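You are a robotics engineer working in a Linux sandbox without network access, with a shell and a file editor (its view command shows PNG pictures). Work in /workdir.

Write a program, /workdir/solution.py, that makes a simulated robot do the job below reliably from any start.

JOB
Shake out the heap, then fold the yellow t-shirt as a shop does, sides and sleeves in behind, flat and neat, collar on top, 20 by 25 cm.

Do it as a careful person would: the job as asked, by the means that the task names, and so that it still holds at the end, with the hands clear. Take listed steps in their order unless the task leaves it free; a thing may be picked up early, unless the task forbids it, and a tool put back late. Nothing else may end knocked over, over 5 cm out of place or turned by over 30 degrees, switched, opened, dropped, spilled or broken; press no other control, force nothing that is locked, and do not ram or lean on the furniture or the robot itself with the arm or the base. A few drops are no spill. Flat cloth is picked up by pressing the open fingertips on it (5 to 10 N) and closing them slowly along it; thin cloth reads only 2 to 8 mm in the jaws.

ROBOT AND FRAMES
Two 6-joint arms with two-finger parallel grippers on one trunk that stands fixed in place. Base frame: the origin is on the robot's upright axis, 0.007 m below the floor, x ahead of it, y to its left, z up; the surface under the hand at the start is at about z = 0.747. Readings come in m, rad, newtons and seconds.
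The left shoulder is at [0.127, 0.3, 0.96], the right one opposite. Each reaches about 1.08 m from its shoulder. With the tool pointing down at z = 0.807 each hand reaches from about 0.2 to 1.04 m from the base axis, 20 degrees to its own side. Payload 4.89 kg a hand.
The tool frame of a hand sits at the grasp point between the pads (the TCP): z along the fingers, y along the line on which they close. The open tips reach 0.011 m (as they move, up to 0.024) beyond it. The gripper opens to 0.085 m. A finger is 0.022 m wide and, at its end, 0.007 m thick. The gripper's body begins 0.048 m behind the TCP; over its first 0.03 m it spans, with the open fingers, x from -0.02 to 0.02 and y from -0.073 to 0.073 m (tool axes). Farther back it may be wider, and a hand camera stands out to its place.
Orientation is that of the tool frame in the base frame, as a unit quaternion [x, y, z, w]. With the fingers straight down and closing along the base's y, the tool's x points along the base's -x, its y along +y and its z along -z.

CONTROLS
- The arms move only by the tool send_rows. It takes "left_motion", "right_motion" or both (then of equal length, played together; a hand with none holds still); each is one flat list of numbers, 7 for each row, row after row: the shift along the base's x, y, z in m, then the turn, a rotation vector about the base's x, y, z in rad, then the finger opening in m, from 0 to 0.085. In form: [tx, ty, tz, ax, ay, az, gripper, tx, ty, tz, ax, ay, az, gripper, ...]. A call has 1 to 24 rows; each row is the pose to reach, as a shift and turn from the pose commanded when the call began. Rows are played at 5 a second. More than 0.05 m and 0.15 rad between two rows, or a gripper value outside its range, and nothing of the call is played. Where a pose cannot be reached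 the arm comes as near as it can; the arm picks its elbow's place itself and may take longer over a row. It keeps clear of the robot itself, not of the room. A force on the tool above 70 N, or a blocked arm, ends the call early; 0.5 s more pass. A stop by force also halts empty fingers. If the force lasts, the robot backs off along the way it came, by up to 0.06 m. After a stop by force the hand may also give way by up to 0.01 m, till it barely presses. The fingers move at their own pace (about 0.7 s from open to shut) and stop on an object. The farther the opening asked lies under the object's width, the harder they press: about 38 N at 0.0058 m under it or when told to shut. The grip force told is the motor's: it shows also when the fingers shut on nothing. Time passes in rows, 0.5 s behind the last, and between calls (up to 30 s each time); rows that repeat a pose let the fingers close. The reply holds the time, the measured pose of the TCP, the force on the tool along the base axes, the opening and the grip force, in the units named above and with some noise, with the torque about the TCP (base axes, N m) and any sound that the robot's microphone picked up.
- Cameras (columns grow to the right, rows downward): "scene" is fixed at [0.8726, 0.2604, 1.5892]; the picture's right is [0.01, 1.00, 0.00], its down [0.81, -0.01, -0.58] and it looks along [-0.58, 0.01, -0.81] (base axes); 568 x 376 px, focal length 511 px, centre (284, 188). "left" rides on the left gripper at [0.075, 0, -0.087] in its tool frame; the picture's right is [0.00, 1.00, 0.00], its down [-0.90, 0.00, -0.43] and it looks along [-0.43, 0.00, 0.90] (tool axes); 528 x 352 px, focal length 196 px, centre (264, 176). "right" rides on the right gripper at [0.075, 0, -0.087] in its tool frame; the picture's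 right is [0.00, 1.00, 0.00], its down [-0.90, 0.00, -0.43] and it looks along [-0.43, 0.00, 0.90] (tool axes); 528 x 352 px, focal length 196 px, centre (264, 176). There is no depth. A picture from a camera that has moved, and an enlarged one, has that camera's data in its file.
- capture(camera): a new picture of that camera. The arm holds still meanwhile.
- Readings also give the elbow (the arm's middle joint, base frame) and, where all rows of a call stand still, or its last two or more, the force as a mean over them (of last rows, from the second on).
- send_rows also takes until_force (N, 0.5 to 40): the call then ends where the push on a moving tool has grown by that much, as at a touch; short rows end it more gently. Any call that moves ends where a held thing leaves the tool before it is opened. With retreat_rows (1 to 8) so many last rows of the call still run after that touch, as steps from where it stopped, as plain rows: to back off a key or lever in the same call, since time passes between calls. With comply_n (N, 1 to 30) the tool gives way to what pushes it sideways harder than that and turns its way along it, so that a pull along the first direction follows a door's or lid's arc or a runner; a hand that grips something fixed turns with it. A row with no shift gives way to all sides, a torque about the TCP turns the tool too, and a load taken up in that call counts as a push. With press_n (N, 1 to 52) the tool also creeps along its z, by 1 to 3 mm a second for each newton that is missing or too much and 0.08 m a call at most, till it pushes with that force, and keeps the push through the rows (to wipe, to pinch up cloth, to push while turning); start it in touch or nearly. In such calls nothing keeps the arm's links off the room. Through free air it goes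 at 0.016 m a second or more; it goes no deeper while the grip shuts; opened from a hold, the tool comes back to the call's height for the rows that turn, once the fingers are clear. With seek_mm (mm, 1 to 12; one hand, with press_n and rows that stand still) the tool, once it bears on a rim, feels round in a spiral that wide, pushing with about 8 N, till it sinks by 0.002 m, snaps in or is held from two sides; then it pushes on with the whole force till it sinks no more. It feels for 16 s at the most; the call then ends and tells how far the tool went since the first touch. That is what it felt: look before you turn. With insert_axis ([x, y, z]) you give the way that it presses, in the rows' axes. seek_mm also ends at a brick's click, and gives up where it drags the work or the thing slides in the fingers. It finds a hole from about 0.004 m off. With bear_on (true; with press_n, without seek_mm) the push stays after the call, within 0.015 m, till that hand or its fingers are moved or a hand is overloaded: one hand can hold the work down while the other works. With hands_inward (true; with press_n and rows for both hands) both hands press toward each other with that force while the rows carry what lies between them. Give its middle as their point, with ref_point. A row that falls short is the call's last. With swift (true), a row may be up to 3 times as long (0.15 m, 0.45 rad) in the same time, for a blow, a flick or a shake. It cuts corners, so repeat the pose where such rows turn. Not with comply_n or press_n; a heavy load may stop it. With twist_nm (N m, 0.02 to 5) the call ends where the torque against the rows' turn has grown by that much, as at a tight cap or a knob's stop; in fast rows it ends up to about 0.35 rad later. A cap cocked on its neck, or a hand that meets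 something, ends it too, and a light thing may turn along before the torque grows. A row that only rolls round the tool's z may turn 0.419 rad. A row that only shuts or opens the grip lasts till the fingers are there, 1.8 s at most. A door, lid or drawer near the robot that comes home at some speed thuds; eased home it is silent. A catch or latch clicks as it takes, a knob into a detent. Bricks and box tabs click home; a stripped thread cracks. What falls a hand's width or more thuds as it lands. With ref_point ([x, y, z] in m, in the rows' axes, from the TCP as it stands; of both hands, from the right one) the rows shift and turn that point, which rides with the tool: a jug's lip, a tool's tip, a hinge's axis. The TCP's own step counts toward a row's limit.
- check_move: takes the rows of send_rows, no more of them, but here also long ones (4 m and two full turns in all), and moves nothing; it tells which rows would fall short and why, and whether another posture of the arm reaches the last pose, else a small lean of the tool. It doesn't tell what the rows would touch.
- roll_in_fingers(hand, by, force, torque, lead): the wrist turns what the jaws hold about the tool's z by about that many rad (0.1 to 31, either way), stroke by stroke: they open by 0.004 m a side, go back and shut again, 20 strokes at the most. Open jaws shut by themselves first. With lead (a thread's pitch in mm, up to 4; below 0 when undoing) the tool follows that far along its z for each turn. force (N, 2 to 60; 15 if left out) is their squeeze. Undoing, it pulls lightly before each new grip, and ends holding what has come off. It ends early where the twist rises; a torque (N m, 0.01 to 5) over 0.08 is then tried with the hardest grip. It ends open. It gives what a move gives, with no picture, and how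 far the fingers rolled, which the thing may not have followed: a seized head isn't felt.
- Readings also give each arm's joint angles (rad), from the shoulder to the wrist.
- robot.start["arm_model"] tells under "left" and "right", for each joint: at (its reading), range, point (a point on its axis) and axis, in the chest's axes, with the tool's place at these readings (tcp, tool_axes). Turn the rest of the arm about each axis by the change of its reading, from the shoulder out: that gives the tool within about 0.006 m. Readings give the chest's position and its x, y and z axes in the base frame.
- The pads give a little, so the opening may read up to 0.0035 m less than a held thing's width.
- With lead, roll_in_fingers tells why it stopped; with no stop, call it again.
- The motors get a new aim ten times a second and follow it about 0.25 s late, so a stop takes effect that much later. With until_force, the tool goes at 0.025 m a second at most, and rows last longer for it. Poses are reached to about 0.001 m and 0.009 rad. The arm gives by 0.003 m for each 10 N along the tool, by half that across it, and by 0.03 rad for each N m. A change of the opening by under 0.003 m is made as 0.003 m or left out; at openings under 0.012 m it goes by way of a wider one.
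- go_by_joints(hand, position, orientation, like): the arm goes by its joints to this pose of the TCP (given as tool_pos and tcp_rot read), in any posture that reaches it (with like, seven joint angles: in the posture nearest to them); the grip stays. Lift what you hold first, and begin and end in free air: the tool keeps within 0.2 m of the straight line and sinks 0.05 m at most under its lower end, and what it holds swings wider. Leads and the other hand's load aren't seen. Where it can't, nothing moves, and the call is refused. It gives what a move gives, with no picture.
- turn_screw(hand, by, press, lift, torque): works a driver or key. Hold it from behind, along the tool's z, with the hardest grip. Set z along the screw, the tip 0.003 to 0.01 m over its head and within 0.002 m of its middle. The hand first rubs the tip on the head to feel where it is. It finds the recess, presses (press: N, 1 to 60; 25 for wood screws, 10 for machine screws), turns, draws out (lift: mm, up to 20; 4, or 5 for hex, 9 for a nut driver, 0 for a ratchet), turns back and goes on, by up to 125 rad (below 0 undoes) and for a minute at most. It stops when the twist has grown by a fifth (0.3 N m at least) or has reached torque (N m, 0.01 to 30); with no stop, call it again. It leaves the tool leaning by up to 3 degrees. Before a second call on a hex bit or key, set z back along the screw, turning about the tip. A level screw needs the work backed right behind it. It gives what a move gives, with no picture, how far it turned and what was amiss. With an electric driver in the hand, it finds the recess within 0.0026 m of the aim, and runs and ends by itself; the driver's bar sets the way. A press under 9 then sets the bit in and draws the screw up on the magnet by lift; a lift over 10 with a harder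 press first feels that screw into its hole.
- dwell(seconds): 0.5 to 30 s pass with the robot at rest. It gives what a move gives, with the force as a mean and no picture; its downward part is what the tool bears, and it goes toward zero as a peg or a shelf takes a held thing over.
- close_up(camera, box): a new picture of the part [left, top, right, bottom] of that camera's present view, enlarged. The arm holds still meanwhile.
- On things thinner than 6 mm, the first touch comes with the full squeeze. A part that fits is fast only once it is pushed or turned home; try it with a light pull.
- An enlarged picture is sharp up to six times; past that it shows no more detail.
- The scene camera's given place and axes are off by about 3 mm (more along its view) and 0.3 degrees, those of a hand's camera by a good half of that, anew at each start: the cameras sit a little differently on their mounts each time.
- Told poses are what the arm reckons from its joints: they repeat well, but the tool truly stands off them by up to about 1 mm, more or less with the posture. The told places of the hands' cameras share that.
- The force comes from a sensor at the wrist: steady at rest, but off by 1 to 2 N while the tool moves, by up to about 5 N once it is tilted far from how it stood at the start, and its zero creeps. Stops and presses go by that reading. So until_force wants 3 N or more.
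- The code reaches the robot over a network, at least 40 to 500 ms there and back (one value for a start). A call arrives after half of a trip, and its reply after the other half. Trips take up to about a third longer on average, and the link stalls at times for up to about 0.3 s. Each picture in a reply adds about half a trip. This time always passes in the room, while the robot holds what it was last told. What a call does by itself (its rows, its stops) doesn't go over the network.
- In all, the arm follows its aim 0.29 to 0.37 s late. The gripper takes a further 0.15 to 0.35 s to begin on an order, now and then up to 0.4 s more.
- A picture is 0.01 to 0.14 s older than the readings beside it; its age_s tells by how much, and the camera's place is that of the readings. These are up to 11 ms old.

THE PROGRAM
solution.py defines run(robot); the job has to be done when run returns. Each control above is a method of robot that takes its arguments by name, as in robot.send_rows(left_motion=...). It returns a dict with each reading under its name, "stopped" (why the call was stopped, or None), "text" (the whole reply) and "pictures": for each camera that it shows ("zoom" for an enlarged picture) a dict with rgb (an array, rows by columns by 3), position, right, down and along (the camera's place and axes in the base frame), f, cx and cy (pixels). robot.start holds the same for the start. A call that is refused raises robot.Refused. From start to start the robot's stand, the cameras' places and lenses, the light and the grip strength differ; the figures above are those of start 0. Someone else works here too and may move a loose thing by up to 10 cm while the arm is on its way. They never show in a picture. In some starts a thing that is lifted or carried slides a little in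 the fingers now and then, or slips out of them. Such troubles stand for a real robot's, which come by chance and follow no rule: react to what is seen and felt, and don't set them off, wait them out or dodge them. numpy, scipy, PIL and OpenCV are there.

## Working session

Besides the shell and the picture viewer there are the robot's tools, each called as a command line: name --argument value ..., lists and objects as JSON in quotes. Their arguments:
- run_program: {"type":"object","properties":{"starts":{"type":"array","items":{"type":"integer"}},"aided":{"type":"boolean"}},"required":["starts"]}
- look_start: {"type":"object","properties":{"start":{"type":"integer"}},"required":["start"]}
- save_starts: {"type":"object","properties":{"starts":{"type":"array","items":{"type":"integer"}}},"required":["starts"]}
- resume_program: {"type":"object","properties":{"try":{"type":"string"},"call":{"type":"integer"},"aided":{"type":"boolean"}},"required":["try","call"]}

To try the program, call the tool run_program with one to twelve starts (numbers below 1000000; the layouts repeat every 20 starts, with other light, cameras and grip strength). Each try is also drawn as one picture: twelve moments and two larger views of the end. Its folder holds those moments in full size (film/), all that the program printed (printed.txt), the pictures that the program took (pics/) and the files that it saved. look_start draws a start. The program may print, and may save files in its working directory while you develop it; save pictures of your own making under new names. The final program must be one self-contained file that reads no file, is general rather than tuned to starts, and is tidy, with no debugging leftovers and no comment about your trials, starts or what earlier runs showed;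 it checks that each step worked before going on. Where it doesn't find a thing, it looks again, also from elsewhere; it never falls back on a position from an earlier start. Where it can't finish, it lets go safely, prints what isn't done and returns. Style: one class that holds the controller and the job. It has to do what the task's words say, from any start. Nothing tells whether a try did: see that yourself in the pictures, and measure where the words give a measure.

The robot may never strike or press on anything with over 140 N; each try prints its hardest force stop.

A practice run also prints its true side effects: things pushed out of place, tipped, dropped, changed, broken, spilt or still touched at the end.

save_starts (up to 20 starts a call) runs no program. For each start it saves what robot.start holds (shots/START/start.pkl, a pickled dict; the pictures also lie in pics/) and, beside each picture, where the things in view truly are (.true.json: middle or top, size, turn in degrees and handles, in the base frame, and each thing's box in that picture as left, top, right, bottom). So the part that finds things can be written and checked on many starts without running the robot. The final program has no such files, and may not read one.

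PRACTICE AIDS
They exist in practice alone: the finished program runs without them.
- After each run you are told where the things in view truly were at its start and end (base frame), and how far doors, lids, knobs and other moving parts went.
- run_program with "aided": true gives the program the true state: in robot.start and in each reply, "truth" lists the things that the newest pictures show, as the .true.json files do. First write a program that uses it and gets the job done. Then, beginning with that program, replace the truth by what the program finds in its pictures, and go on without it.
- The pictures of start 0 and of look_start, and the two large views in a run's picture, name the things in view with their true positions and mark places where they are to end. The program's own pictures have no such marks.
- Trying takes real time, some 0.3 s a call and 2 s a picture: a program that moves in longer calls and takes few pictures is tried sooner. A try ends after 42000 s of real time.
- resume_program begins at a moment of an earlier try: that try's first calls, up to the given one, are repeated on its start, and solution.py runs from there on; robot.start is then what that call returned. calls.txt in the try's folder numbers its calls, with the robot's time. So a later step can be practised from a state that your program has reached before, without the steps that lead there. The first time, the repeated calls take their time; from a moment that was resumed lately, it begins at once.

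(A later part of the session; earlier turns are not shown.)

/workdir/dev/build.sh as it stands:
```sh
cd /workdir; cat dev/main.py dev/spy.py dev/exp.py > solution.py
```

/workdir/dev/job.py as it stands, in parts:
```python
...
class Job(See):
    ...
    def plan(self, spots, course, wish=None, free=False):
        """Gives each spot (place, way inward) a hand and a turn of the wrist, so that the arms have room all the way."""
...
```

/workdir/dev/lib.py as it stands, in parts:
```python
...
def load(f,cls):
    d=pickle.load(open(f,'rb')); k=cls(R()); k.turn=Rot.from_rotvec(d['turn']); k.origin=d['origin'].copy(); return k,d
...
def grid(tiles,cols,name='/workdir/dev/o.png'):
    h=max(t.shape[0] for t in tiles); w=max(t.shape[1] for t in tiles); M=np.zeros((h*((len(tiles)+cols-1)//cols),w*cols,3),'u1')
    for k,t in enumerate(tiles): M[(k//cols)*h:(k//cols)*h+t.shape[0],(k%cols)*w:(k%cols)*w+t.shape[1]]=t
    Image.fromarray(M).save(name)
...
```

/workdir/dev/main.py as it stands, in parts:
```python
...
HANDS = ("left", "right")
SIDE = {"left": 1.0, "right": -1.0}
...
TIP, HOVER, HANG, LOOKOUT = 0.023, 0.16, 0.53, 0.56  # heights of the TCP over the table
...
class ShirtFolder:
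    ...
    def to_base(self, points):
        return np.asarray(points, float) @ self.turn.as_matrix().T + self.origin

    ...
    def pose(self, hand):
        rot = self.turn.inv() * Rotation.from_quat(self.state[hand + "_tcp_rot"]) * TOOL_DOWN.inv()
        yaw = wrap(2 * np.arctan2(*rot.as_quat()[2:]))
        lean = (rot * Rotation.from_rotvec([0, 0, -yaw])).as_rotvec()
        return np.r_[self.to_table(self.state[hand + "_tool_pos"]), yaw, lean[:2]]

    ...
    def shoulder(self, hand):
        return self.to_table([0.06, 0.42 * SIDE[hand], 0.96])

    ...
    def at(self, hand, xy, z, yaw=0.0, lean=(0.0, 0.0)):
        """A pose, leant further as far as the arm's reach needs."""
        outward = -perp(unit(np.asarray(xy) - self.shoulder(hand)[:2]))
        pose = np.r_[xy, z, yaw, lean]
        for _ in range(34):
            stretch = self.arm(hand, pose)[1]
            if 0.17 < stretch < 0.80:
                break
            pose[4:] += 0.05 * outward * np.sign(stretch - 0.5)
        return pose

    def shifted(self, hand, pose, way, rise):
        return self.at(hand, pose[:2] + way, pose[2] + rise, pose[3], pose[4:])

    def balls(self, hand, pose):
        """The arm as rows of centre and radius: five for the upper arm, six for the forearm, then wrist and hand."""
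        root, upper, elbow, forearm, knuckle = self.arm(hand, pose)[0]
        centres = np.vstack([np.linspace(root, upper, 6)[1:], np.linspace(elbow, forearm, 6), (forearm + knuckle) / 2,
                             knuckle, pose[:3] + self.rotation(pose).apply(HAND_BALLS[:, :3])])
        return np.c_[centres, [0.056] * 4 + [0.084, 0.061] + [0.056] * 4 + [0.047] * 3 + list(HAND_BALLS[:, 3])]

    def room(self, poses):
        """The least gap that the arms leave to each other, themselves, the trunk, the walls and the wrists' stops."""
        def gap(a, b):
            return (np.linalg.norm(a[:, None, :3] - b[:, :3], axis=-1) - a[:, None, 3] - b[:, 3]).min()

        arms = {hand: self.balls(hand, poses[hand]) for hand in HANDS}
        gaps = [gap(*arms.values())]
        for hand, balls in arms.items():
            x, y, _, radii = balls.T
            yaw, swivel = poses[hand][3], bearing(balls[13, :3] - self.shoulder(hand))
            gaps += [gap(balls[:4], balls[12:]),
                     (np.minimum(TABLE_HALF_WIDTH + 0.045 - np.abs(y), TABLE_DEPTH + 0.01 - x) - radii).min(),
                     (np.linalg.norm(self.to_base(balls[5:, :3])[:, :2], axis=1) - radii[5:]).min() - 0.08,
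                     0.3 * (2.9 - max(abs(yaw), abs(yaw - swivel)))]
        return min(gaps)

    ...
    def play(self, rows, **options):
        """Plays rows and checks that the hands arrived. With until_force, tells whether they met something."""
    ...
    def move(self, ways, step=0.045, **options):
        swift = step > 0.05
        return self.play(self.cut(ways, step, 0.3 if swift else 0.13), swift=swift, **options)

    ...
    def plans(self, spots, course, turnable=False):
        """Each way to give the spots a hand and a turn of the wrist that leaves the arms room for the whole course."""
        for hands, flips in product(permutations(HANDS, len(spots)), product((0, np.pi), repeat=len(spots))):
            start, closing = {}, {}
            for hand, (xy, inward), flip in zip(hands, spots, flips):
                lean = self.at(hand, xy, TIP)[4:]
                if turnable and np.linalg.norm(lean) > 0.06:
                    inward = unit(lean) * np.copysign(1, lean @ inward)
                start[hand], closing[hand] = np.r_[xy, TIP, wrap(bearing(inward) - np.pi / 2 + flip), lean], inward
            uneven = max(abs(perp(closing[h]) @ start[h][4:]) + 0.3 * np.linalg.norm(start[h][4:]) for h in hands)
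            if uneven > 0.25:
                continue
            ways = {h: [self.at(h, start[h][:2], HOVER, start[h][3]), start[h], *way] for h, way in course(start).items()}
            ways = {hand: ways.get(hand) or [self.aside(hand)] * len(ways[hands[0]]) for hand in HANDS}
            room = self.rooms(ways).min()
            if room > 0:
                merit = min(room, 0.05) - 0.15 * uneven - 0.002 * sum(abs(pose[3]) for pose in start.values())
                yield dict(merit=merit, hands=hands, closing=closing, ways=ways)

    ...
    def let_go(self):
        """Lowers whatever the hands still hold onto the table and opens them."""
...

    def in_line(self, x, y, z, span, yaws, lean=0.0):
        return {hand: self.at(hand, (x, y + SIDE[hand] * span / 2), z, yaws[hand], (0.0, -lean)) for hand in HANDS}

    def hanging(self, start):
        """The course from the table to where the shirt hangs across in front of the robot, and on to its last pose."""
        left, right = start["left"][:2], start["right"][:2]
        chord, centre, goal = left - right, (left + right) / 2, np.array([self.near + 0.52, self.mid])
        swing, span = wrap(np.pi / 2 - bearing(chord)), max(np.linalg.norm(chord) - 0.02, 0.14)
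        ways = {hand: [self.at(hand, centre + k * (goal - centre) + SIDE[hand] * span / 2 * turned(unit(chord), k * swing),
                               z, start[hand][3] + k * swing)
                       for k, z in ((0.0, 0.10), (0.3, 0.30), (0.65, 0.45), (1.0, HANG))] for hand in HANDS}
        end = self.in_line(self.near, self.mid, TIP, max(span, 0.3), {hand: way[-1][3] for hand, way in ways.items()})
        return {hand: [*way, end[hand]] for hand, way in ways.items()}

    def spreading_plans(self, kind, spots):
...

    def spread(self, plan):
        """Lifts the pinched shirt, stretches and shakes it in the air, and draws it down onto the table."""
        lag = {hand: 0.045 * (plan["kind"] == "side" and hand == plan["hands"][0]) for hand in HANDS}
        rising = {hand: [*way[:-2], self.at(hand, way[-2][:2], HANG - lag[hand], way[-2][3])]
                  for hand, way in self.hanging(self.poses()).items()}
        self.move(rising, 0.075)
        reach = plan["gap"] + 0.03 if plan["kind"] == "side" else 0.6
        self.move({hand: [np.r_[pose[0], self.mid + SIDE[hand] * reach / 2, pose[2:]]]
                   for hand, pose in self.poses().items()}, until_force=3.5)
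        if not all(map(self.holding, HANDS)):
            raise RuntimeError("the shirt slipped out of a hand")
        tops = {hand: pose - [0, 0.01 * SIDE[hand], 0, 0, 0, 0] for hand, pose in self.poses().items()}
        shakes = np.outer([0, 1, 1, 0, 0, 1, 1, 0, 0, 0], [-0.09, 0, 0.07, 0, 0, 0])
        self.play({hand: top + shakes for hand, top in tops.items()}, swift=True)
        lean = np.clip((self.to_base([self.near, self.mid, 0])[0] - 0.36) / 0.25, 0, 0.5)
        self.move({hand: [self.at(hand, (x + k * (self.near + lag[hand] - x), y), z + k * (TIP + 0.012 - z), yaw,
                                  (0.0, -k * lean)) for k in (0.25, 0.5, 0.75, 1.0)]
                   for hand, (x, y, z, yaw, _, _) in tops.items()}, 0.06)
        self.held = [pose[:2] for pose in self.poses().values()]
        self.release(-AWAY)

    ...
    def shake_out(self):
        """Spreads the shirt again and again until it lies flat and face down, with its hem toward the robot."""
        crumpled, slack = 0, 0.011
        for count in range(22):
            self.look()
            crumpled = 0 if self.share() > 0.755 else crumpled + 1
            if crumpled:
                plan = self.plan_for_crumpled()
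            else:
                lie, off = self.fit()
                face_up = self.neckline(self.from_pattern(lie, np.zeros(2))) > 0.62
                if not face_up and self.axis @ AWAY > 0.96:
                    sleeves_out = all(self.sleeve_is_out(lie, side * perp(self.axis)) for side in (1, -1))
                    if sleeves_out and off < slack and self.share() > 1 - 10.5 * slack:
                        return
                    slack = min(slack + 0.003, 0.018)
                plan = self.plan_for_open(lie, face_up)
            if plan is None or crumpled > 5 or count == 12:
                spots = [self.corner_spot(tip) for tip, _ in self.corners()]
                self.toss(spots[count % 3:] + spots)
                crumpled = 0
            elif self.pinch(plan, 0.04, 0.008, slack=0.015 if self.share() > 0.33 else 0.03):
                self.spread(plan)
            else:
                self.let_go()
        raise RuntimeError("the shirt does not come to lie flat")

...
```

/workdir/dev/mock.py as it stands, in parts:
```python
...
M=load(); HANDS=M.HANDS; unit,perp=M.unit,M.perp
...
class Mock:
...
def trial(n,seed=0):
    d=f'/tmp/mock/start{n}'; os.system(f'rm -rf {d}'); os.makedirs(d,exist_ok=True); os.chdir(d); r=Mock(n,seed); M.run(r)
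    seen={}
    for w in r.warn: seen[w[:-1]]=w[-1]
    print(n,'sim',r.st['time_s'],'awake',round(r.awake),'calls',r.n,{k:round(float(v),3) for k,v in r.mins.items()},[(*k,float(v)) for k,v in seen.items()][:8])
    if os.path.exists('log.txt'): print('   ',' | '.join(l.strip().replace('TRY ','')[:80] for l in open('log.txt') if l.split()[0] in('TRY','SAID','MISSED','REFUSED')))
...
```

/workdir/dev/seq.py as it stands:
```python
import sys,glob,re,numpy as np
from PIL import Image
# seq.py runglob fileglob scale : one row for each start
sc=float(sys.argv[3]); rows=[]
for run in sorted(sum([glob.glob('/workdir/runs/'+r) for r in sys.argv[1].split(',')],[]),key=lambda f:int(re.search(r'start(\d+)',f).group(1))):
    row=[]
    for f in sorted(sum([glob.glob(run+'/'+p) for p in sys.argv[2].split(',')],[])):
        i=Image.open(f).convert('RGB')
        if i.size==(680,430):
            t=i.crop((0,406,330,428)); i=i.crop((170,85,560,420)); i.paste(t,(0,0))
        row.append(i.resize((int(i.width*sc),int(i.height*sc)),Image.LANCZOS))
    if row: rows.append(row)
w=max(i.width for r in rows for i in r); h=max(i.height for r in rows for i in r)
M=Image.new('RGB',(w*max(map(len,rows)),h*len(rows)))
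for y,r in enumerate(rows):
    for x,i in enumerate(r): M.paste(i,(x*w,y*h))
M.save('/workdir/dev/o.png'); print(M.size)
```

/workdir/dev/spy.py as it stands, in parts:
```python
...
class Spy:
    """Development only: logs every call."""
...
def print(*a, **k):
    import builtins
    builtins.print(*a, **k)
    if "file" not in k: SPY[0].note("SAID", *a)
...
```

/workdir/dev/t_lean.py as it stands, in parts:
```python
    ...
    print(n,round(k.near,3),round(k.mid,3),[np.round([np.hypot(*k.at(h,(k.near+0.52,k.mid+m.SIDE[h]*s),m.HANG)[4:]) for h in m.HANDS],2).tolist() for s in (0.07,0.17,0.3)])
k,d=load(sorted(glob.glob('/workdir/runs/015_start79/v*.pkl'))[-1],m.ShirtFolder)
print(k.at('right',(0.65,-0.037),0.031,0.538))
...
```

```bash
cd /workdir; cp dev/main.py dev/main_015.py; python3 - <<'E'
s=open('dev/main.py').read()
def rep(a,b):
    global s
    assert s.count(a)==1,a
    s=s.replace(a,b)
rep('''        """A pose, leant further as far as the arm's reach needs."""''','''        """A pose within the arm's reach: leant further as far as the table leaves room, and beyond that shifted."""''')
rep('''        for _ in range(34):''','''        for _ in range(60):''')
rep('''            pose[4:] += 0.05 * outward * np.sign(stretch - 0.5)
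''','''            sense = np.sign(stretch - 0.5)
            if sense * pose[4:] @ outward < min(0.58 + z, 0.98):
                pose[4:] += 0.05 * sense * outward
            else:
                pose[0] -= 0.005 * sense
''')
rep('''        """The least gap that the arms leave to each other, themselves, the trunk, the walls and the wrists' stops."""''','''        """The least gap that the arms leave to each other, themselves, table, walls, trunk and the wrists' stops."""''')
rep("x, y, _, radii = balls.T","x, y, z, radii = balls.T")
rep('''            gaps += [gap(balls[:4], balls[12:]),
''','''            gaps += [gap(balls[:4], balls[12:]), (z - radii)[:16].min(),
''')
rep("0.3 * np.linalg.norm(start[h][4:])","0.43 * np.linalg.norm(start[h][4:])")
rep('''            raise RuntimeError("the shirt slipped out of a hand")
''','''            print("Trouble: the shirt slipped out of a hand.")
            return
''')
rep('''            if plan is None or crumpled > 5 or count == 12:''','''            if plan is None or crumpled > 5:''')
rep('''                self.spread(plan)
            else:
                self.let_go()
''','''                self.spread(plan)
            self.let_go()
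''')
rep("for count in range(22):","for count in range(18):")
open('dev/main.py','w').write(s)
E
cat dev/mock.py; cd dev; python3 seq.py '015_start62,015_start67,015_start68' 'v*.png' 0.42
```

```text
"""Offline stand-in for the robot: row limits, reach, room; the cloth is an ideal sheet."""
import pickle, sys, os, json, numpy as np, cv2, importlib.util
from scipy.spatial.transform import Rotation as Rot
TAB={0:(4.25,.268,.18),1:(4.25,.288,.172),2:(-7.25,.42,.112),4:(-11,.328,-.074),5:(-9.75,.328,-.068),6:(-8.75,.364,-.04),7:(9.5,.284,.18),10:(-9,.3,-.04),11:(0,.196,.162),12:(-1,.204,.186),13:(10.25,.316,.154),14:(-4.75,.348,.108),3:(-4,.36,.13)}
def load():
    spec=importlib.util.spec_from_file_location('sol','/workdir/solution.py'); m=importlib.util.module_from_spec(spec); spec.loader.exec_module(m); return m
M=load(); HANDS=M.HANDS; unit,perp=M.unit,M.perp
g=np.stack(np.meshgrid(np.arange(-.27,.27,.004),np.arange(-.47,.01,.004)),-1).reshape(-1,2)
G=np.array([p for p in g if cv2.pointPolygonTest(M.PATTERN.astype('f4'),tuple(map(float,p)),True)>0.001])
G=np.vstack([[(-.172,-.465),(.172,-.465),(.262,-.107),(-.262,-.107),(0,0)],G])
def refl(P,p,n):
    d=(P-p)@n; return P-2*np.maximum(d,0)[:,None]*n
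class Mock:
    class Refused(Exception): pass
    def __init__(s,n,seed=0):
        s.start=pickle.load(open(f'/workdir/shots/{n}/start.pkl','rb')); s.st={k:v for k,v in s.start.items() if k not in('pictures',)}
        y,near,c=TAB[n]; s.k=M.ShirtFolder(s); s.k.turn=Rot.from_euler('z',y,degrees=True); s.k.origin=s.k.turn.apply([near,c,0.742])
        s.n=0; s.warn=[]; s.mins=dict(room=9,stretch=0); s.rng=np.random.default_rng(n+100*seed); s.held={}; s.awake=0
        P=G.copy()
        for i in range(3): P=refl(P,P.mean(0),unit(s.rng.normal(size=2)))
        s.P=P-P.mean(0)+(.3,0); s.track=[]
    def reply(s,**kw):
        B=s.k.to_base(np.c_[s.P[:5],np.zeros(5)]).round(3).tolist()
        return {**s.st,'text':'','pictures':{},'stopped':None,'truth':[dict(name='shirt',own_corners=B[:4],neck=B[4],lies_open=0)],**kw}
    def audit(s):
        s.k.state=s.st; poses={h:s.k.pose(h) for h in HANDS}
        for h in HANDS:
            J,st=s.k.arm(h,poses[h]); s.mins['stretch']=max(s.mins['stretch'],st)
            if st>0.812: s.warn.append((s.n,h,'reach',round(st,3)))
            if st<0.15: s.warn.append((s.n,h,'folded',round(st,3)))
            b=s.k.balls(h,poses[h])[:-1]
            if (b[:,2]-b[:,3]).min()<0.005: s.warn.append((s.n,h,'low',round((b[:,2]-b[:,3]).min(),3)))
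        r=s.k.room(poses); s.mins['room']=min(s.mins['room'],r)
        if r<0.0: s.warn.append((s.n,'room',round(r,3)))
        return poses
    def release(s,poses):
        H=list(s.held); top=max(t[H[0]][2] for t in s.track); end={h:poses[h][:2] for h in H}; way=unit(np.mean([end[h]-s.track[-4][h][:2] for h in H],0))
        if top>0.4 and len(H)==2:
            a,b=(G[s.held[h][0]] for h in H); n=perp(unit(b-a)); n*=-np.sign(((G-a)@n).mean()); P=refl(G,a+0.03*n,n)
            e=unit(end[H[1]]-end[H[0]]); m=perp(e)*np.sign(perp(e)@way)
            s.P=(end[H[0]]+end[H[1]])/2+np.outer((P-(a+b)/2)@unit(b-a),e)+np.outer((P-a)@n,m)
        elif top>0.4:
            a=G[s.held[H[0]][0]]; d=G-a; u=unit(d.mean(0)); s.P=end[H[0]]-np.outer(np.linalg.norm(d,axis=1),way)+np.outer(0.4*d@perp(u),perp(way))
        else:
            st={h:s.held[h][1] for h in H}; mv=np.mean([end[h]-st[h] for h in H],0); c=np.mean(list(st.values()),0)
            if top<0.05: pass
            elif top>0.2 and np.ptp(s.P,axis=0).max()<0.33:
                s.P=s.P-2*((s.P-c)@way)[:,None]*way+mv
            else: s.P=refl(s.P,c+mv/2-0.008*way,-way)
        s.held={}; s.track=[]
    def send_rows(s,left_motion=None,right_motion=None,swift=False,until_force=None,press_n=None,**kw):
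        s.n+=1; R_={h:np.array(m).reshape(-1,7) for h,m in (('left',left_motion),('right',right_motion)) if m is not None}
        n=len(next(iter(R_.values()))); assert 1<=n<=24 and all(len(m)==n for m in R_.values())
        k=3 if swift else 1; P={h:(np.array(s.st[h+'_tool_pos']),Rot.from_quat(s.st[h+'_tcp_rot'])) for h in R_}; stopped=None
        for h,m in R_.items():
            mm=np.vstack([np.zeros(7),m]); R=Rot.from_rotvec(mm[:,3:6])
            assert np.linalg.norm(np.diff(mm[:,:3],axis=0),axis=1).max()<=0.05*k,('step',s.n,np.linalg.norm(np.diff(mm[:,:3],axis=0),axis=1))
            assert (R[1:]*R[:-1].inv()).magnitude().max()<=0.15*k,('turn',s.n,(R[1:]*R[:-1].inv()).magnitude())
            assert m[:,6].min()>=0 and m[:,6].max()<=0.085
        was=bool(s.held)
        for i in range(n):
            for h,m in R_.items():
                p=P[h][0]+m[i,:3]
                if p[2]<0.742+0.023:
                    if until_force: stopped='touch'
                    elif p[2]<0.742+0.018: s.warn.append((s.n,h,'ram',round(p[2],3)))
                    p[2]=0.742+0.023
                s.st[h+'_tool_pos']=p.tolist(); s.st[h+'_tcp_rot']=(Rot.from_rotvec(m[i,3:6])*P[h][1]).as_quat().tolist(); s.st[h+'_opening']=max(m[i,6],0.004)
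            poses=s.audit()
            for h,m in R_.items():
                if press_n and m[i,6]==0 and h not in s.held:
                    d=np.linalg.norm(s.P-s.k.to_table(P[h][0])[:2],axis=1)
                    if d.min()>0.01: s.st[h+'_opening']=0.0; s.warn.append((s.n,h,'miss',round(d.min(),3)))
                    else: s.held[h]=(np.argmin(d+0.002*s.rng.random(len(d))),poses[h][:2],np.linalg.norm(m[i,:3]))
            if s.held:
                s.track.append(poses)
                if any(m[i,6]>0.01 for h,m in R_.items() if h in s.held):
                    if len(s.track)>4: s.release(poses)
                    s.held={}; s.track=[]
            if until_force and len(s.held)==2 and np.linalg.norm(poses['left'][:2]-poses['right'][:2])>np.linalg.norm(G[s.held['left'][0]]-G[s.held['right'][0]]): stopped='taut'
            if stopped: break
        dt=0.2*(i+1)*(9 if until_force else 1)+0.8+(0.8 if press_n else 0); s.st['time_s']=round(s.st['time_s']+dt,1); s.awake+=dt*(was or bool(s.held))
        return s.reply(stopped=stopped)
    def check_move(s,left_motion=None,right_motion=None):
        s.n+=1; R_={h:np.array(m).reshape(-1,7) for h,m in (('left',left_motion),('right',right_motion)) if m is not None}
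        s.k.state=s.st; ways={}
        for h,m in R_.items():
            mm=np.vstack([np.zeros(7),m]); R=Rot.from_rotvec(mm[:,3:6])
            s.mins['len']=max(s.mins.get('len',0),np.linalg.norm(np.diff(mm[:,:3],axis=0),axis=1).sum())
            s.mins['turn']=max(s.mins.get('turn',0),(R[1:]*R[:-1].inv()).magnitude().sum())
        return s.reply(text='every row is in reach')
    def dwell(s,seconds): s.n+=1; return s.reply()
    def picture(s,camera,box=None):
        if camera=='scene': return dict(s.start['pictures']['scene'])
        R=Rot.from_quat(s.st[camera+'_tcp_rot']); p=dict(position=np.array(s.st[camera+'_tool_pos'])+R.apply([.075,0,-.087]),right=R.apply([0,1,0]),down=R.apply([-.9024,0,-.4307]),along=R.apply([-.4307,0,.9024]),f=196.,cx=264.,cy=176.,rgb=np.zeros((352,528,3),'u1'))
        h,w=p['rgb'].shape[:2]
        if box is not None:
            z=min(w/(box[2]-box[0]),h/(box[3]-box[1])); p.update(f=p['f']*z,cx=w/2-((box[0]+box[2])/2-p['cx'])*z,cy=h/2-((box[1]+box[3])/2-p['cy'])*z)
        u,v=np.meshgrid(np.arange(w),np.arange(h)); d=p['along']+(u[...,None]-p['cx'])/p['f']*p['right']+(v[...,None]-p['cy'])/p['f']*p['down']
        t=(0.742-p['position'][2])/np.minimum(d[...,2],-1e-3); X=s.k.to_table((p['position']+t[...,None]*d).reshape(-1,3)).reshape(h,w,3)
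        im=np.full((h,w,3),90,'u1'); x,y=X[...,0],X[...,1]
        im[(x>-0.005)&(x<0.805)&(abs(y)<0.68)]=(140,70,30); im[(x>0.005)&(x<0.795)&(abs(y)<0.67)]=(160,165,175)
        m=np.zeros(M.MAP_SHAPE,'u1'); c=M.to_cell(s.P).round().astype(int); m[c[:,1].clip(0,429),c[:,0].clip(0,679)]=1; m=cv2.dilate(m,np.ones((3,3),'u1'))
        c=M.to_cell(X[...,:2]).astype('f4'); im[cv2.remap(m,c[...,0],c[...,1],cv2.INTER_NEAREST)>0]=(180,135,25)
        p['rgb']=im; return p
    def capture(s,camera): s.n+=1; return s.reply(pictures={camera:s.picture(camera)})
    def close_up(s,camera,box): s.n+=1; return s.reply(pictures={'zoom':s.picture(camera,box)})
def fake_neck(k,top):
    real(k,top); c=k.robot.r.P
    c=c[:4]
    if k.robot.r.folded(): return 1.0
    return float(perp(c[2]-c[0])@(c[3]-c[1])>0)
real=M.ShirtFolder.neckline; M.ShirtFolder.neckline=fake_neck
Mock.folded=lambda s: np.ptp(s.P,axis=0).max()<0.33
def trial(n,seed=0):
    d=f'/tmp/mock/start{n}'; os.system(f'rm -rf {d}'); os.makedirs(d,exist_ok=True); os.chdir(d); r=Mock(n,seed); M.run(r)
    seen={}
    for w in r.warn: seen[w[:-1]]=w[-1]
    print(n,'sim',r.st['time_s'],'awake',round(r.awake),'calls',r.n,{k:round(float(v),3) for k,v in r.mins.items()},[(*k,float(v)) for k,v in seen.items()][:8])
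    if os.path.exists('log.txt'): print('   ',' | '.join(l.strip().replace('TRY ','')[:80] for l in open('log.txt') if l.split()[0] in('TRY','SAID','MISSED','REFUSED')))
if __name__=='__main__':
    for n in map(int,sys.argv[1:]): trial(n,int(os.environ.get('SEED',0)))
(4075, 420)
```

View /workdir/dev/o.png

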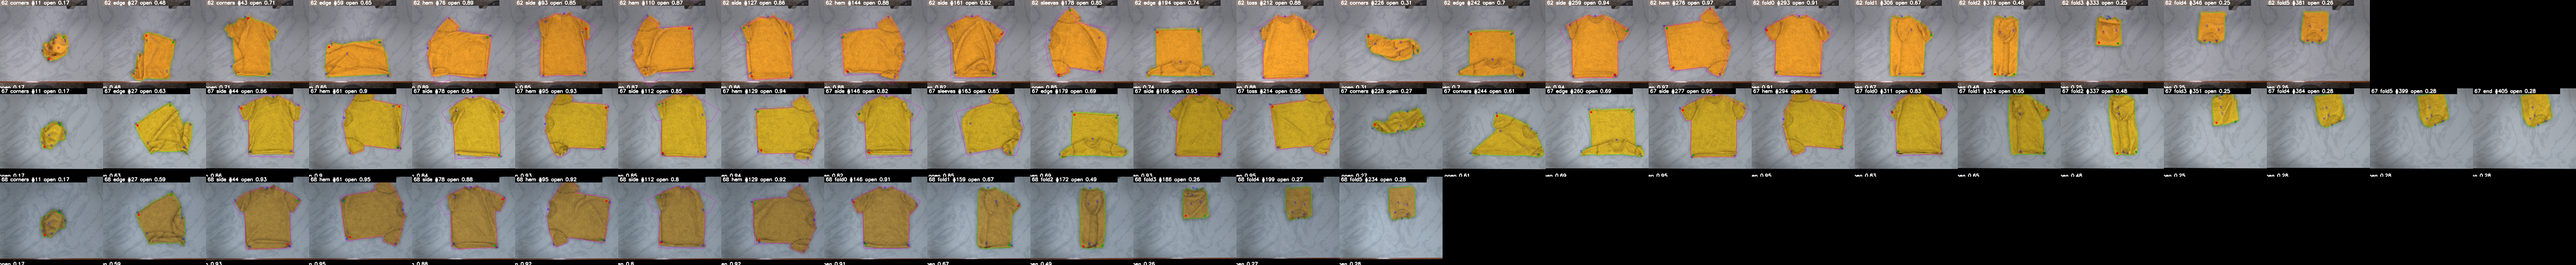

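```bash
cd /workdir/dev; python3 - <<'E'
from lib import *
T=[]
for r,ns in (('015_start67',(61,78,95,112,129,146,294,311)),('015_start68',(61,78,95,112,129,146)),('015_start62',(110,127,144,161)),('015_start79',(61,78)),('015_start73',(94,111)),('013_start40',(112,129))):
    fs=sorted(glob.glob(f'/workdir/runs/{r}/v*.png'))
    for n in ns:
        f=min(fs,key=lambda f:abs(int(f.split('/')[-1][1:4])-n)); im=np.array(Image.open(f)); d=pickle.load(open(f[:-4]+'.pkl','rb')); c=int(340-d['mid']/0.002)
        im=np.ascontiguousarray(im[50:385,c-165:c+165]); cv2.putText(im,r[-2:]+' '+f.split('/')[-1][:-4],(2,14),0,0.5,(255,255,255),1); T.append(im)
grid(T,6)
E
```

```text
(no output)
```

View /workdir/dev/o.png

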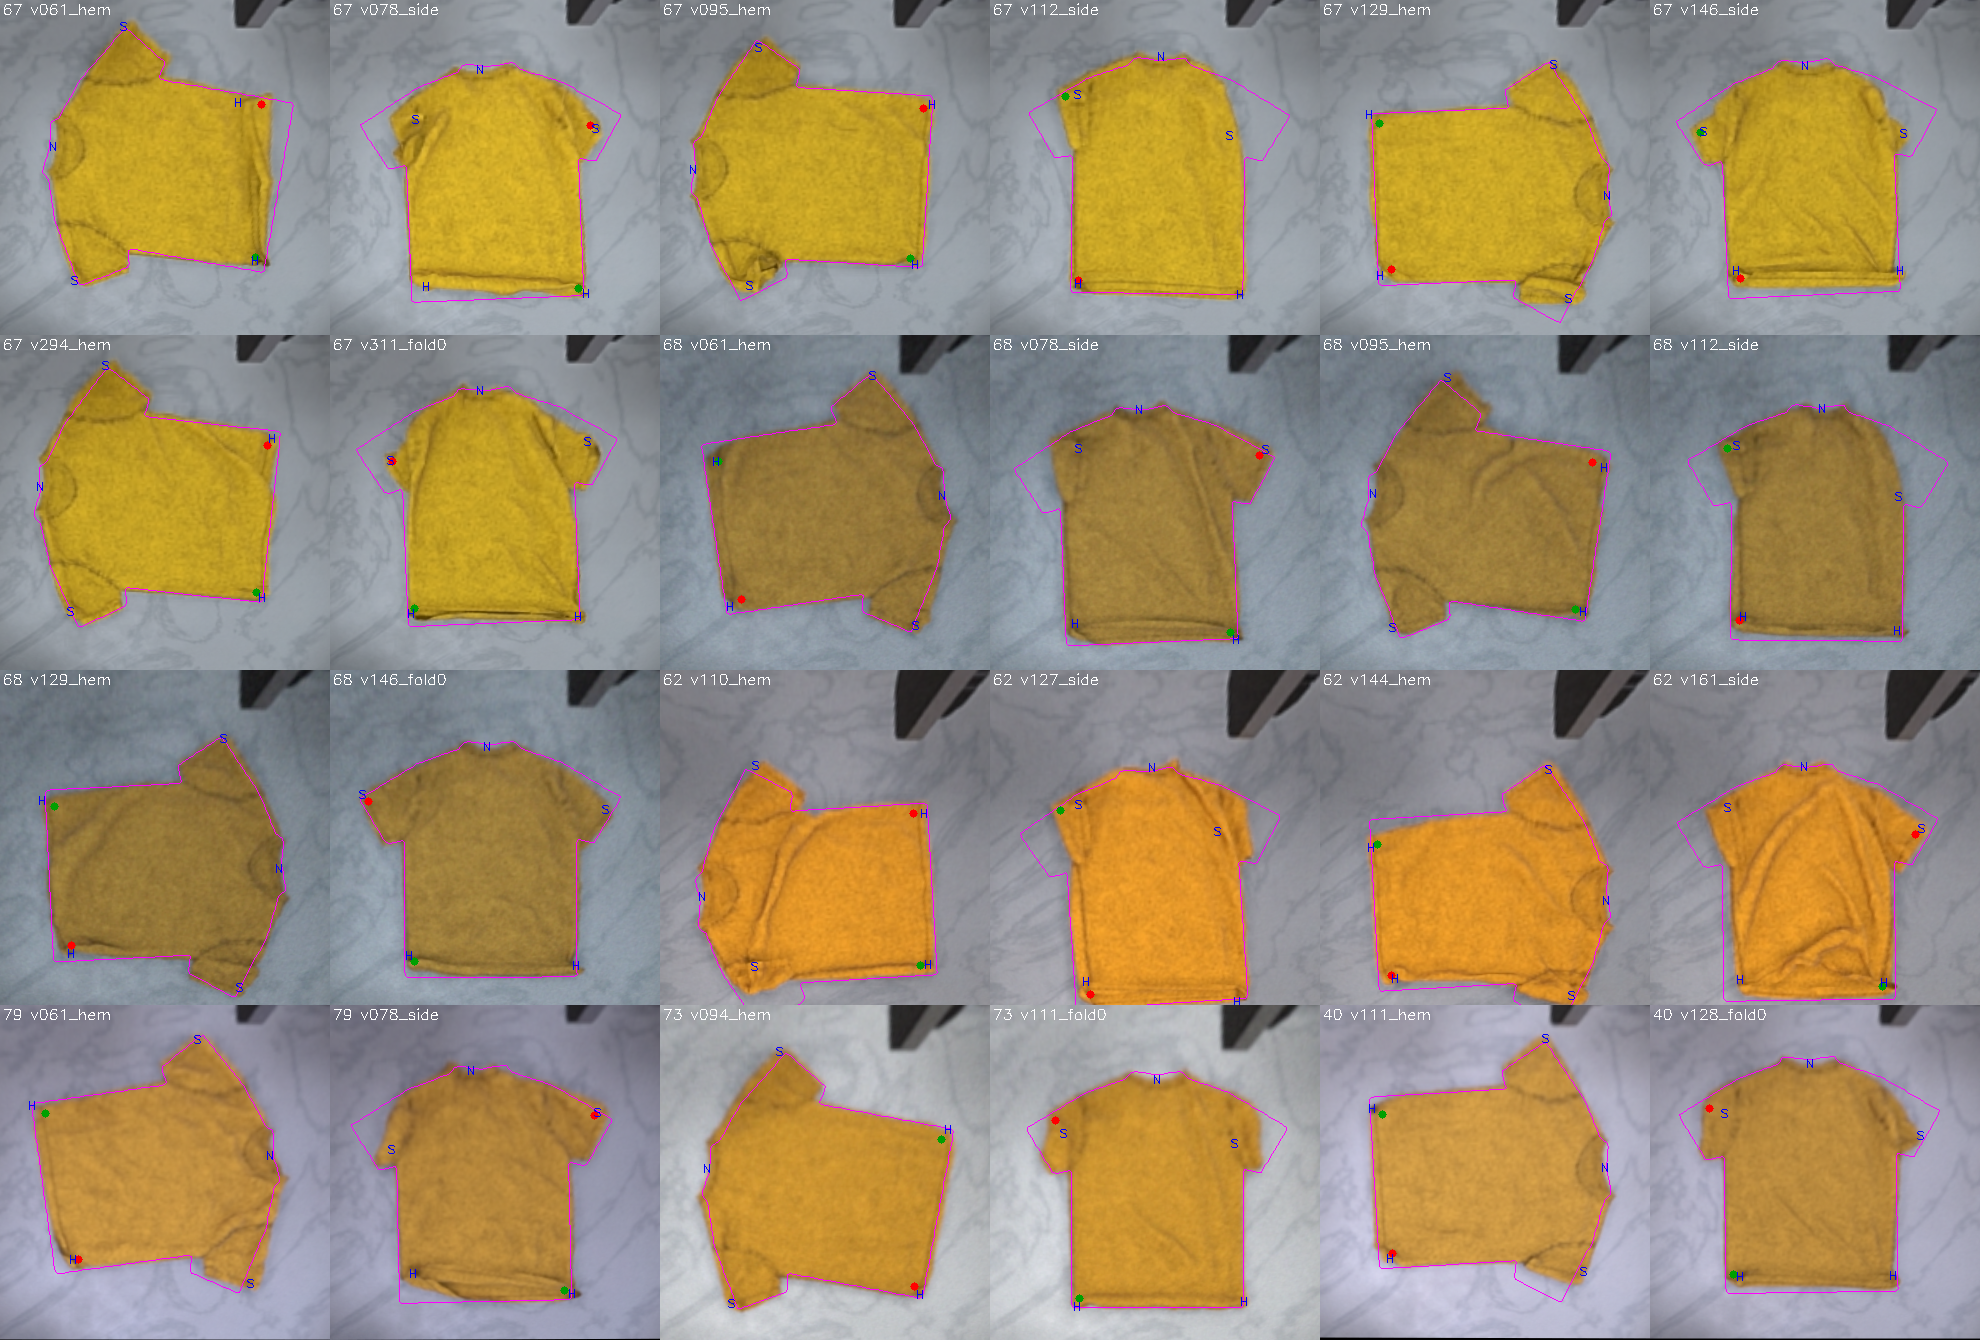

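```bash
cd /workdir; python3 - <<'E'
s=open('dev/main.py').read()
def rep(a,b):
    global s
    assert s.count(a)==1,a
    s=s.replace(a,b)
rep('''        shakes = np.outer([0, 1, 1, 0, 0, 1, 1, 0, 0, 0], [-0.09, 0, 0.07, 0, 0, 0])
        self.play({hand: top + shakes for hand, top in tops.items()}, swift=True)
''','''        if not (plan["kind"] == "hem" and plan["turns_over"]):
            shakes = np.outer([0, 1, 1, 0, 0, 1, 1, 0, 0, 0], [-0.09, 0, 0.07, 0, 0, 0])
            self.play({hand: top + shakes for hand, top in tops.items()}, swift=True)
''')
open('dev/main.py','w').write(s)
E
cat > dev/exp.py <<'E'

CAP = 290
class Exp(Dev):
    def fit(s):
        lie, off = super().fit(); return lie, 1.0
def run(robot):
    k = Exp(Spy(robot))
    try:
        k.run()
    except TimeoutError:
        print("CAP")
E
sh dev/build.sh; timeout 550 python3 dev/mock.py 2 4 7 13 | cut -c1-400
```

```text
CAP
2 sim 303.0 awake 214 calls 242 {'room': 0.047, 'stretch': 0.8, 'len': 2.137, 'turn': 3.816} []
    corners False room 0.108 | corners True room 0.108 | side True room 0.108 | hem True room 0.088 | side True room 0.066 | hem True room 0.045 | side True room 0.066 | hem True room 0.045 | side True room 0.066 | hem True room 0.045 | side True room 0.066 | hem True room 0.045 | side True room 0.066 | hem True room 0.049 | SAID CAP
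CAP
4 sim 293.2 awake 197 calls 225 {'room': -0.011, 'stretch': 0.8, 'len': 2.166, 'turn': 4.106} [(71, 'room', -0.01), (73, 'room', -0.01), (104, 'room', -0.011), (106, 'room', -0.011), (137, 'room', -0.001), (139, 'room', -0.001), (170, 'room', -0.001), (172, 'room', -0.001)]
    corners True room 0.095 | edge True room 0.108 | hem True room 0.041 | side True room 0.051 | hem True room 0.108 | side True room 0.05 | hem True room 0.108 | side True room 0.06 | hem True room 0.108 | side True room 0.06 | hem True room 0.108 | side True room 0.06 | hem True room 0.108 | SAID CAP
CAP
7 sim 293.2 awake 196 calls 226 {'room': 0.003, 'stretch': 0.799, 'len': 2.161, 'turn': 4.075} []
    corners False room 0.064 | side True room 0.054 | hem True room 0.062 | side True room 0.059 | hem True room 0.094 | side True room 0.058 | hem True room 0.093 | side True room 0.058 | hem True room 0.094 | side True room 0.059 | hem True room 0.093 | side True room 0.059 | hem True room 0.093 | SAID CAP
CAP
13 sim 292.4 awake 196 calls 226 {'room': -0.032, 'stretch': 0.798, 'len': 2.163, 'turn': 4.089} [(72, 'room', -0.014), (74, 'room', -0.014), (105, 'room', -0.014), (107, 'room', -0.014), (138, 'room', -0.014), (140, 'room', -0.014), (171, 'room', -0.028), (173, 'room', -0.003)]
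    corners True room 0.108 | side True room 0.108 | hem True room 0.049 | side True room 0.047 | hem True room 0.108 | side True room 0.047 | hem True room 0.108 | side True room 0.047 | hem True room 0.108 | side True room 0.033 | hem True room 0.108 | side True room 0.03 | hem True room 0.108 | SAID CAP
```

```bash
cd /workdir; grep -E "^#(69|7[0-4]|171) " /tmp/mock/start13/log.txt | cut -c1-130; cd dev; python3 - <<'E'
import mock,numpy as np
from mock import *
old=Mock.audit
def audit(s):
    poses=old(s); r=s.k.room(poses)
    if r<0 and s.n<110:
        a,b=(s.k.balls(h,poses[h]) for h in HANDS); D=np.linalg.norm(a[:,None,:3]-b[:,:3],axis=-1)-a[:,None,3]-b[:,3]
        print(s.n,round(r,3),np.unravel_index(D.argmin(),D.shape),D.min().round(3),{h:p.round(2).tolist() for h,p in poses.items()})
    return poses
Mock.audit=audit; M.CAP=130
trial(13); trial(4)
E
```

```text
#69 real 3 cpu 0.0 sim 85.8 send_rows {'left_motion': 1, 'right_motion': 1, 'swift': False, 'until_force': 3.5} | l [0.89629821707
#70 real 3 cpu 0.0 sim 88.6 send_rows {'left_motion': 10, 'right_motion': 10, 'swift': True} | l [0.8980776525313763, 0.3483016774
#71 real 3 cpu 0.0 sim 91.8 send_rows {'left_motion': 12, 'right_motion': 12, 'swift': True} | l [0.38637648975530503, 0.255771033
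#72 real 3 cpu 0.0 sim 93.4 send_rows {'left_motion': 4, 'right_motion': 4} | l [0.33717445487299047, 0.24687385654959126, 0.837] 
#73 real 3 cpu 0.0 sim 93.4 check_move {'left_motion': 2, 'right_motion': 2}
#74 real 3 cpu 0.0 sim 98.0 send_rows {'left_motion': 19, 'right_motion': 19, 'swift': False} | l [0.5292911447904071, 0.252209022
#171 real 7 cpu 0.0 sim 224.8 send_rows {'left_motion': 4, 'right_motion': 4} | l [0.3373508176137563, 0.24589855781650138, 0.837]
72 -0.005 (np.int64(17), np.int64(15)) 0.206 {'left': [0.07, 0.03, 0.07, 2.06, 0.0, -0.23], 'right': [0.12, -0.33, 0.07, 1.02, -0.0, -0.23]}
72 -0.014 (np.int64(17), np.int64(15)) 0.206 {'left': [0.06, 0.03, 0.09, 2.06, 0.0, -0.23], 'right': [0.1, -0.33, 0.09, 1.02, -0.0, -0.23]}
74 -0.014 (np.int64(17), np.int64(15)) 0.206 {'left': [0.06, 0.03, 0.14, 2.06, 0.0, -0.23], 'right': [0.1, -0.33, 0.14, 1.02, -0.0, -0.23]}
105 -0.005 (np.int64(17), np.int64(15)) 0.206 {'left': [0.07, 0.03, 0.07, 2.06, -0.0, -0.23], 'right': [0.12, -0.33, 0.07, 1.02, -0.0, -0.23]}
105 -0.014 (np.int64(17), np.int64(15)) 0.206 {'left': [0.06, 0.03, 0.09, 2.06, -0.0, -0.23], 'right': [0.1, -0.33, 0.09, 1.02, -0.0, -0.23]}
107 -0.014 (np.int64(17), np.int64(15)) 0.206 {'left': [0.06, 0.03, 0.14, 2.06, -0.0, -0.23], 'right': [0.1, -0.33, 0.14, 1.02, -0.0, -0.23]}
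CAP
13 sim 141.8 awake 92 calls 111 {'room': -0.014, 'stretch': 0.798, 'len': 2.161, 'turn': 4.082} [(72, 'room', -0.014), (74, 'room', -0.014), (105, 'room', -0.014), (107, 'room', -0.014)]
    corners True room 0.108 | side True room 0.108 | hem True room 0.049 | side True room 0.047 | hem True room 0.108 | side True room 0.047 | SAID CAP
71 -0.01 (np.int64(15), np.int64(17)) 0.206 {'left': [0.1, 0.24, 0.1, -1.01, 0.0, -0.23], 'right': [0.05, -0.12, 0.1, -2.08, -0.0, -0.23]}
73 -0.01 (np.int64(15), np.int64(17)) 0.206 {'left': [0.1, 0.24, 0.14, -1.01, 0.0, -0.23], 'right': [0.05, -0.12, 0.14, -2.08, -0.0, -0.23]}
104 -0.001 (np.int64(15), np.int64(17)) 0.203 {'left': [0.11, 0.24, 0.07, -1.03, 0.0, -0.23], 'right': [0.06, -0.12, 0.07, -2.08, -0.01, -0.21]}
104 -0.011 (np.int64(15), np.int64(17)) 0.204 {'left': [0.1, 0.24, 0.1, -1.03, 0.0, -0.23], 'right': [0.05, -0.12, 0.1, -2.08, 0.0, -0.23]}
106 -0.011 (np.int64(15), np.int64(17)) 0.204 {'left': [0.1, 0.24, 0.14, -1.03, 0.0, -0.23], 'right': [0.05, -0.12, 0.14, -2.08, 0.0, -0.23]}
CAP
4 sim 143.2 awake 93 calls 110 {'room': -0.011, 'stretch': 0.8, 'len': 2.166, 'turn': 4.106} [(71, 'room', -0.01), (73, 'room', -0.01), (104, 'room', -0.011), (106, 'room', -0.011)]
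    corners True room 0.095 | edge True room 0.108 | hem True room 0.041 | side True room 0.051 | hem True room 0.108 | side True room 0.05 | SAID CAP
```

```bash
cd /workdir; python3 - <<'E'
s=open('dev/main.py').read()
def rep(a,b):
    global s
    assert s.count(a)==1,a
    s=s.replace(a,b)
a=s.index("        lean = np.clip((self.to_base([self.near"); b=s.index("        self.held = [pose[:2]")
s=s[:a]+'''        self.move({hand: self.drawing_down(hand, top, self.near + lag[hand]) for hand, top in tops.items()}, 0.06)
'''+s[b:]
rep('''    def spread(self, plan):''','''    def drawing_down(self, hand, top, x):
        """The course down to the table's near side, with the wrist ahead as far as the shoulder leaves room."""
        way = np.array([x, top[1], TIP + 0.012]) - top[:3]
        lean = np.clip(3 * (np.linalg.norm((top[:3] + way - self.shoulder(hand))[:2]) - 0.35), 0, 0.35)
        return [self.at(hand, top[:2] + k * way[:2], top[2] + k * way[2], top[3], (0.0, -k * lean))
                for k in (0.25, 0.5, 0.75, 1.0)]

    def spread(self, plan):''')
rep('''    def in_line(self, x, y, z, span, yaws, lean=0.0):
        return {hand: self.at(hand, (x, y + SIDE[hand] * span / 2), z, yaws[hand], (0.0, -lean)) for hand in HANDS}

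''','')
rep('''        end = self.in_line(self.near, self.mid, TIP, max(span, 0.3), {hand: way[-1][3] for hand, way in ways.items()})
        return {hand: [*way, end[hand]] for hand, way in ways.items()}
''','''        return {hand: [*way, self.at(hand, (self.near, self.mid + SIDE[hand] * max(span, 0.3) / 2), TIP, way[-1][3])]
                for hand, way in ways.items()}
''')
open('dev/main.py','w').write(s)
E
sh dev/build.sh; timeout 550 python3 dev/mock.py 0 4 7 13 10 | cut -c1-300 | grep sim
```

```text
0 sim 304.0 awake 213 calls 242 {'room': 0.045, 'stretch': 0.799, 'len': 2.157, 'turn': 3.965} []
4 sim 304.2 awake 213 calls 242 {'room': 0.029, 'stretch': 0.8, 'len': 2.166, 'turn': 4.106} []
7 sim 304.0 awake 212 calls 243 {'room': 0.038, 'stretch': 0.8, 'len': 2.161, 'turn': 4.075} []
13 sim 291.2 awake 196 calls 226 {'room': 0.004, 'stretch': 0.8, 'len': 2.163, 'turn': 4.089} []
10 sim 303.0 awake 213 calls 242 {'room': 0.062, 'stretch': 0.799, 'len': 2.161, 'turn': 4.367} []
```

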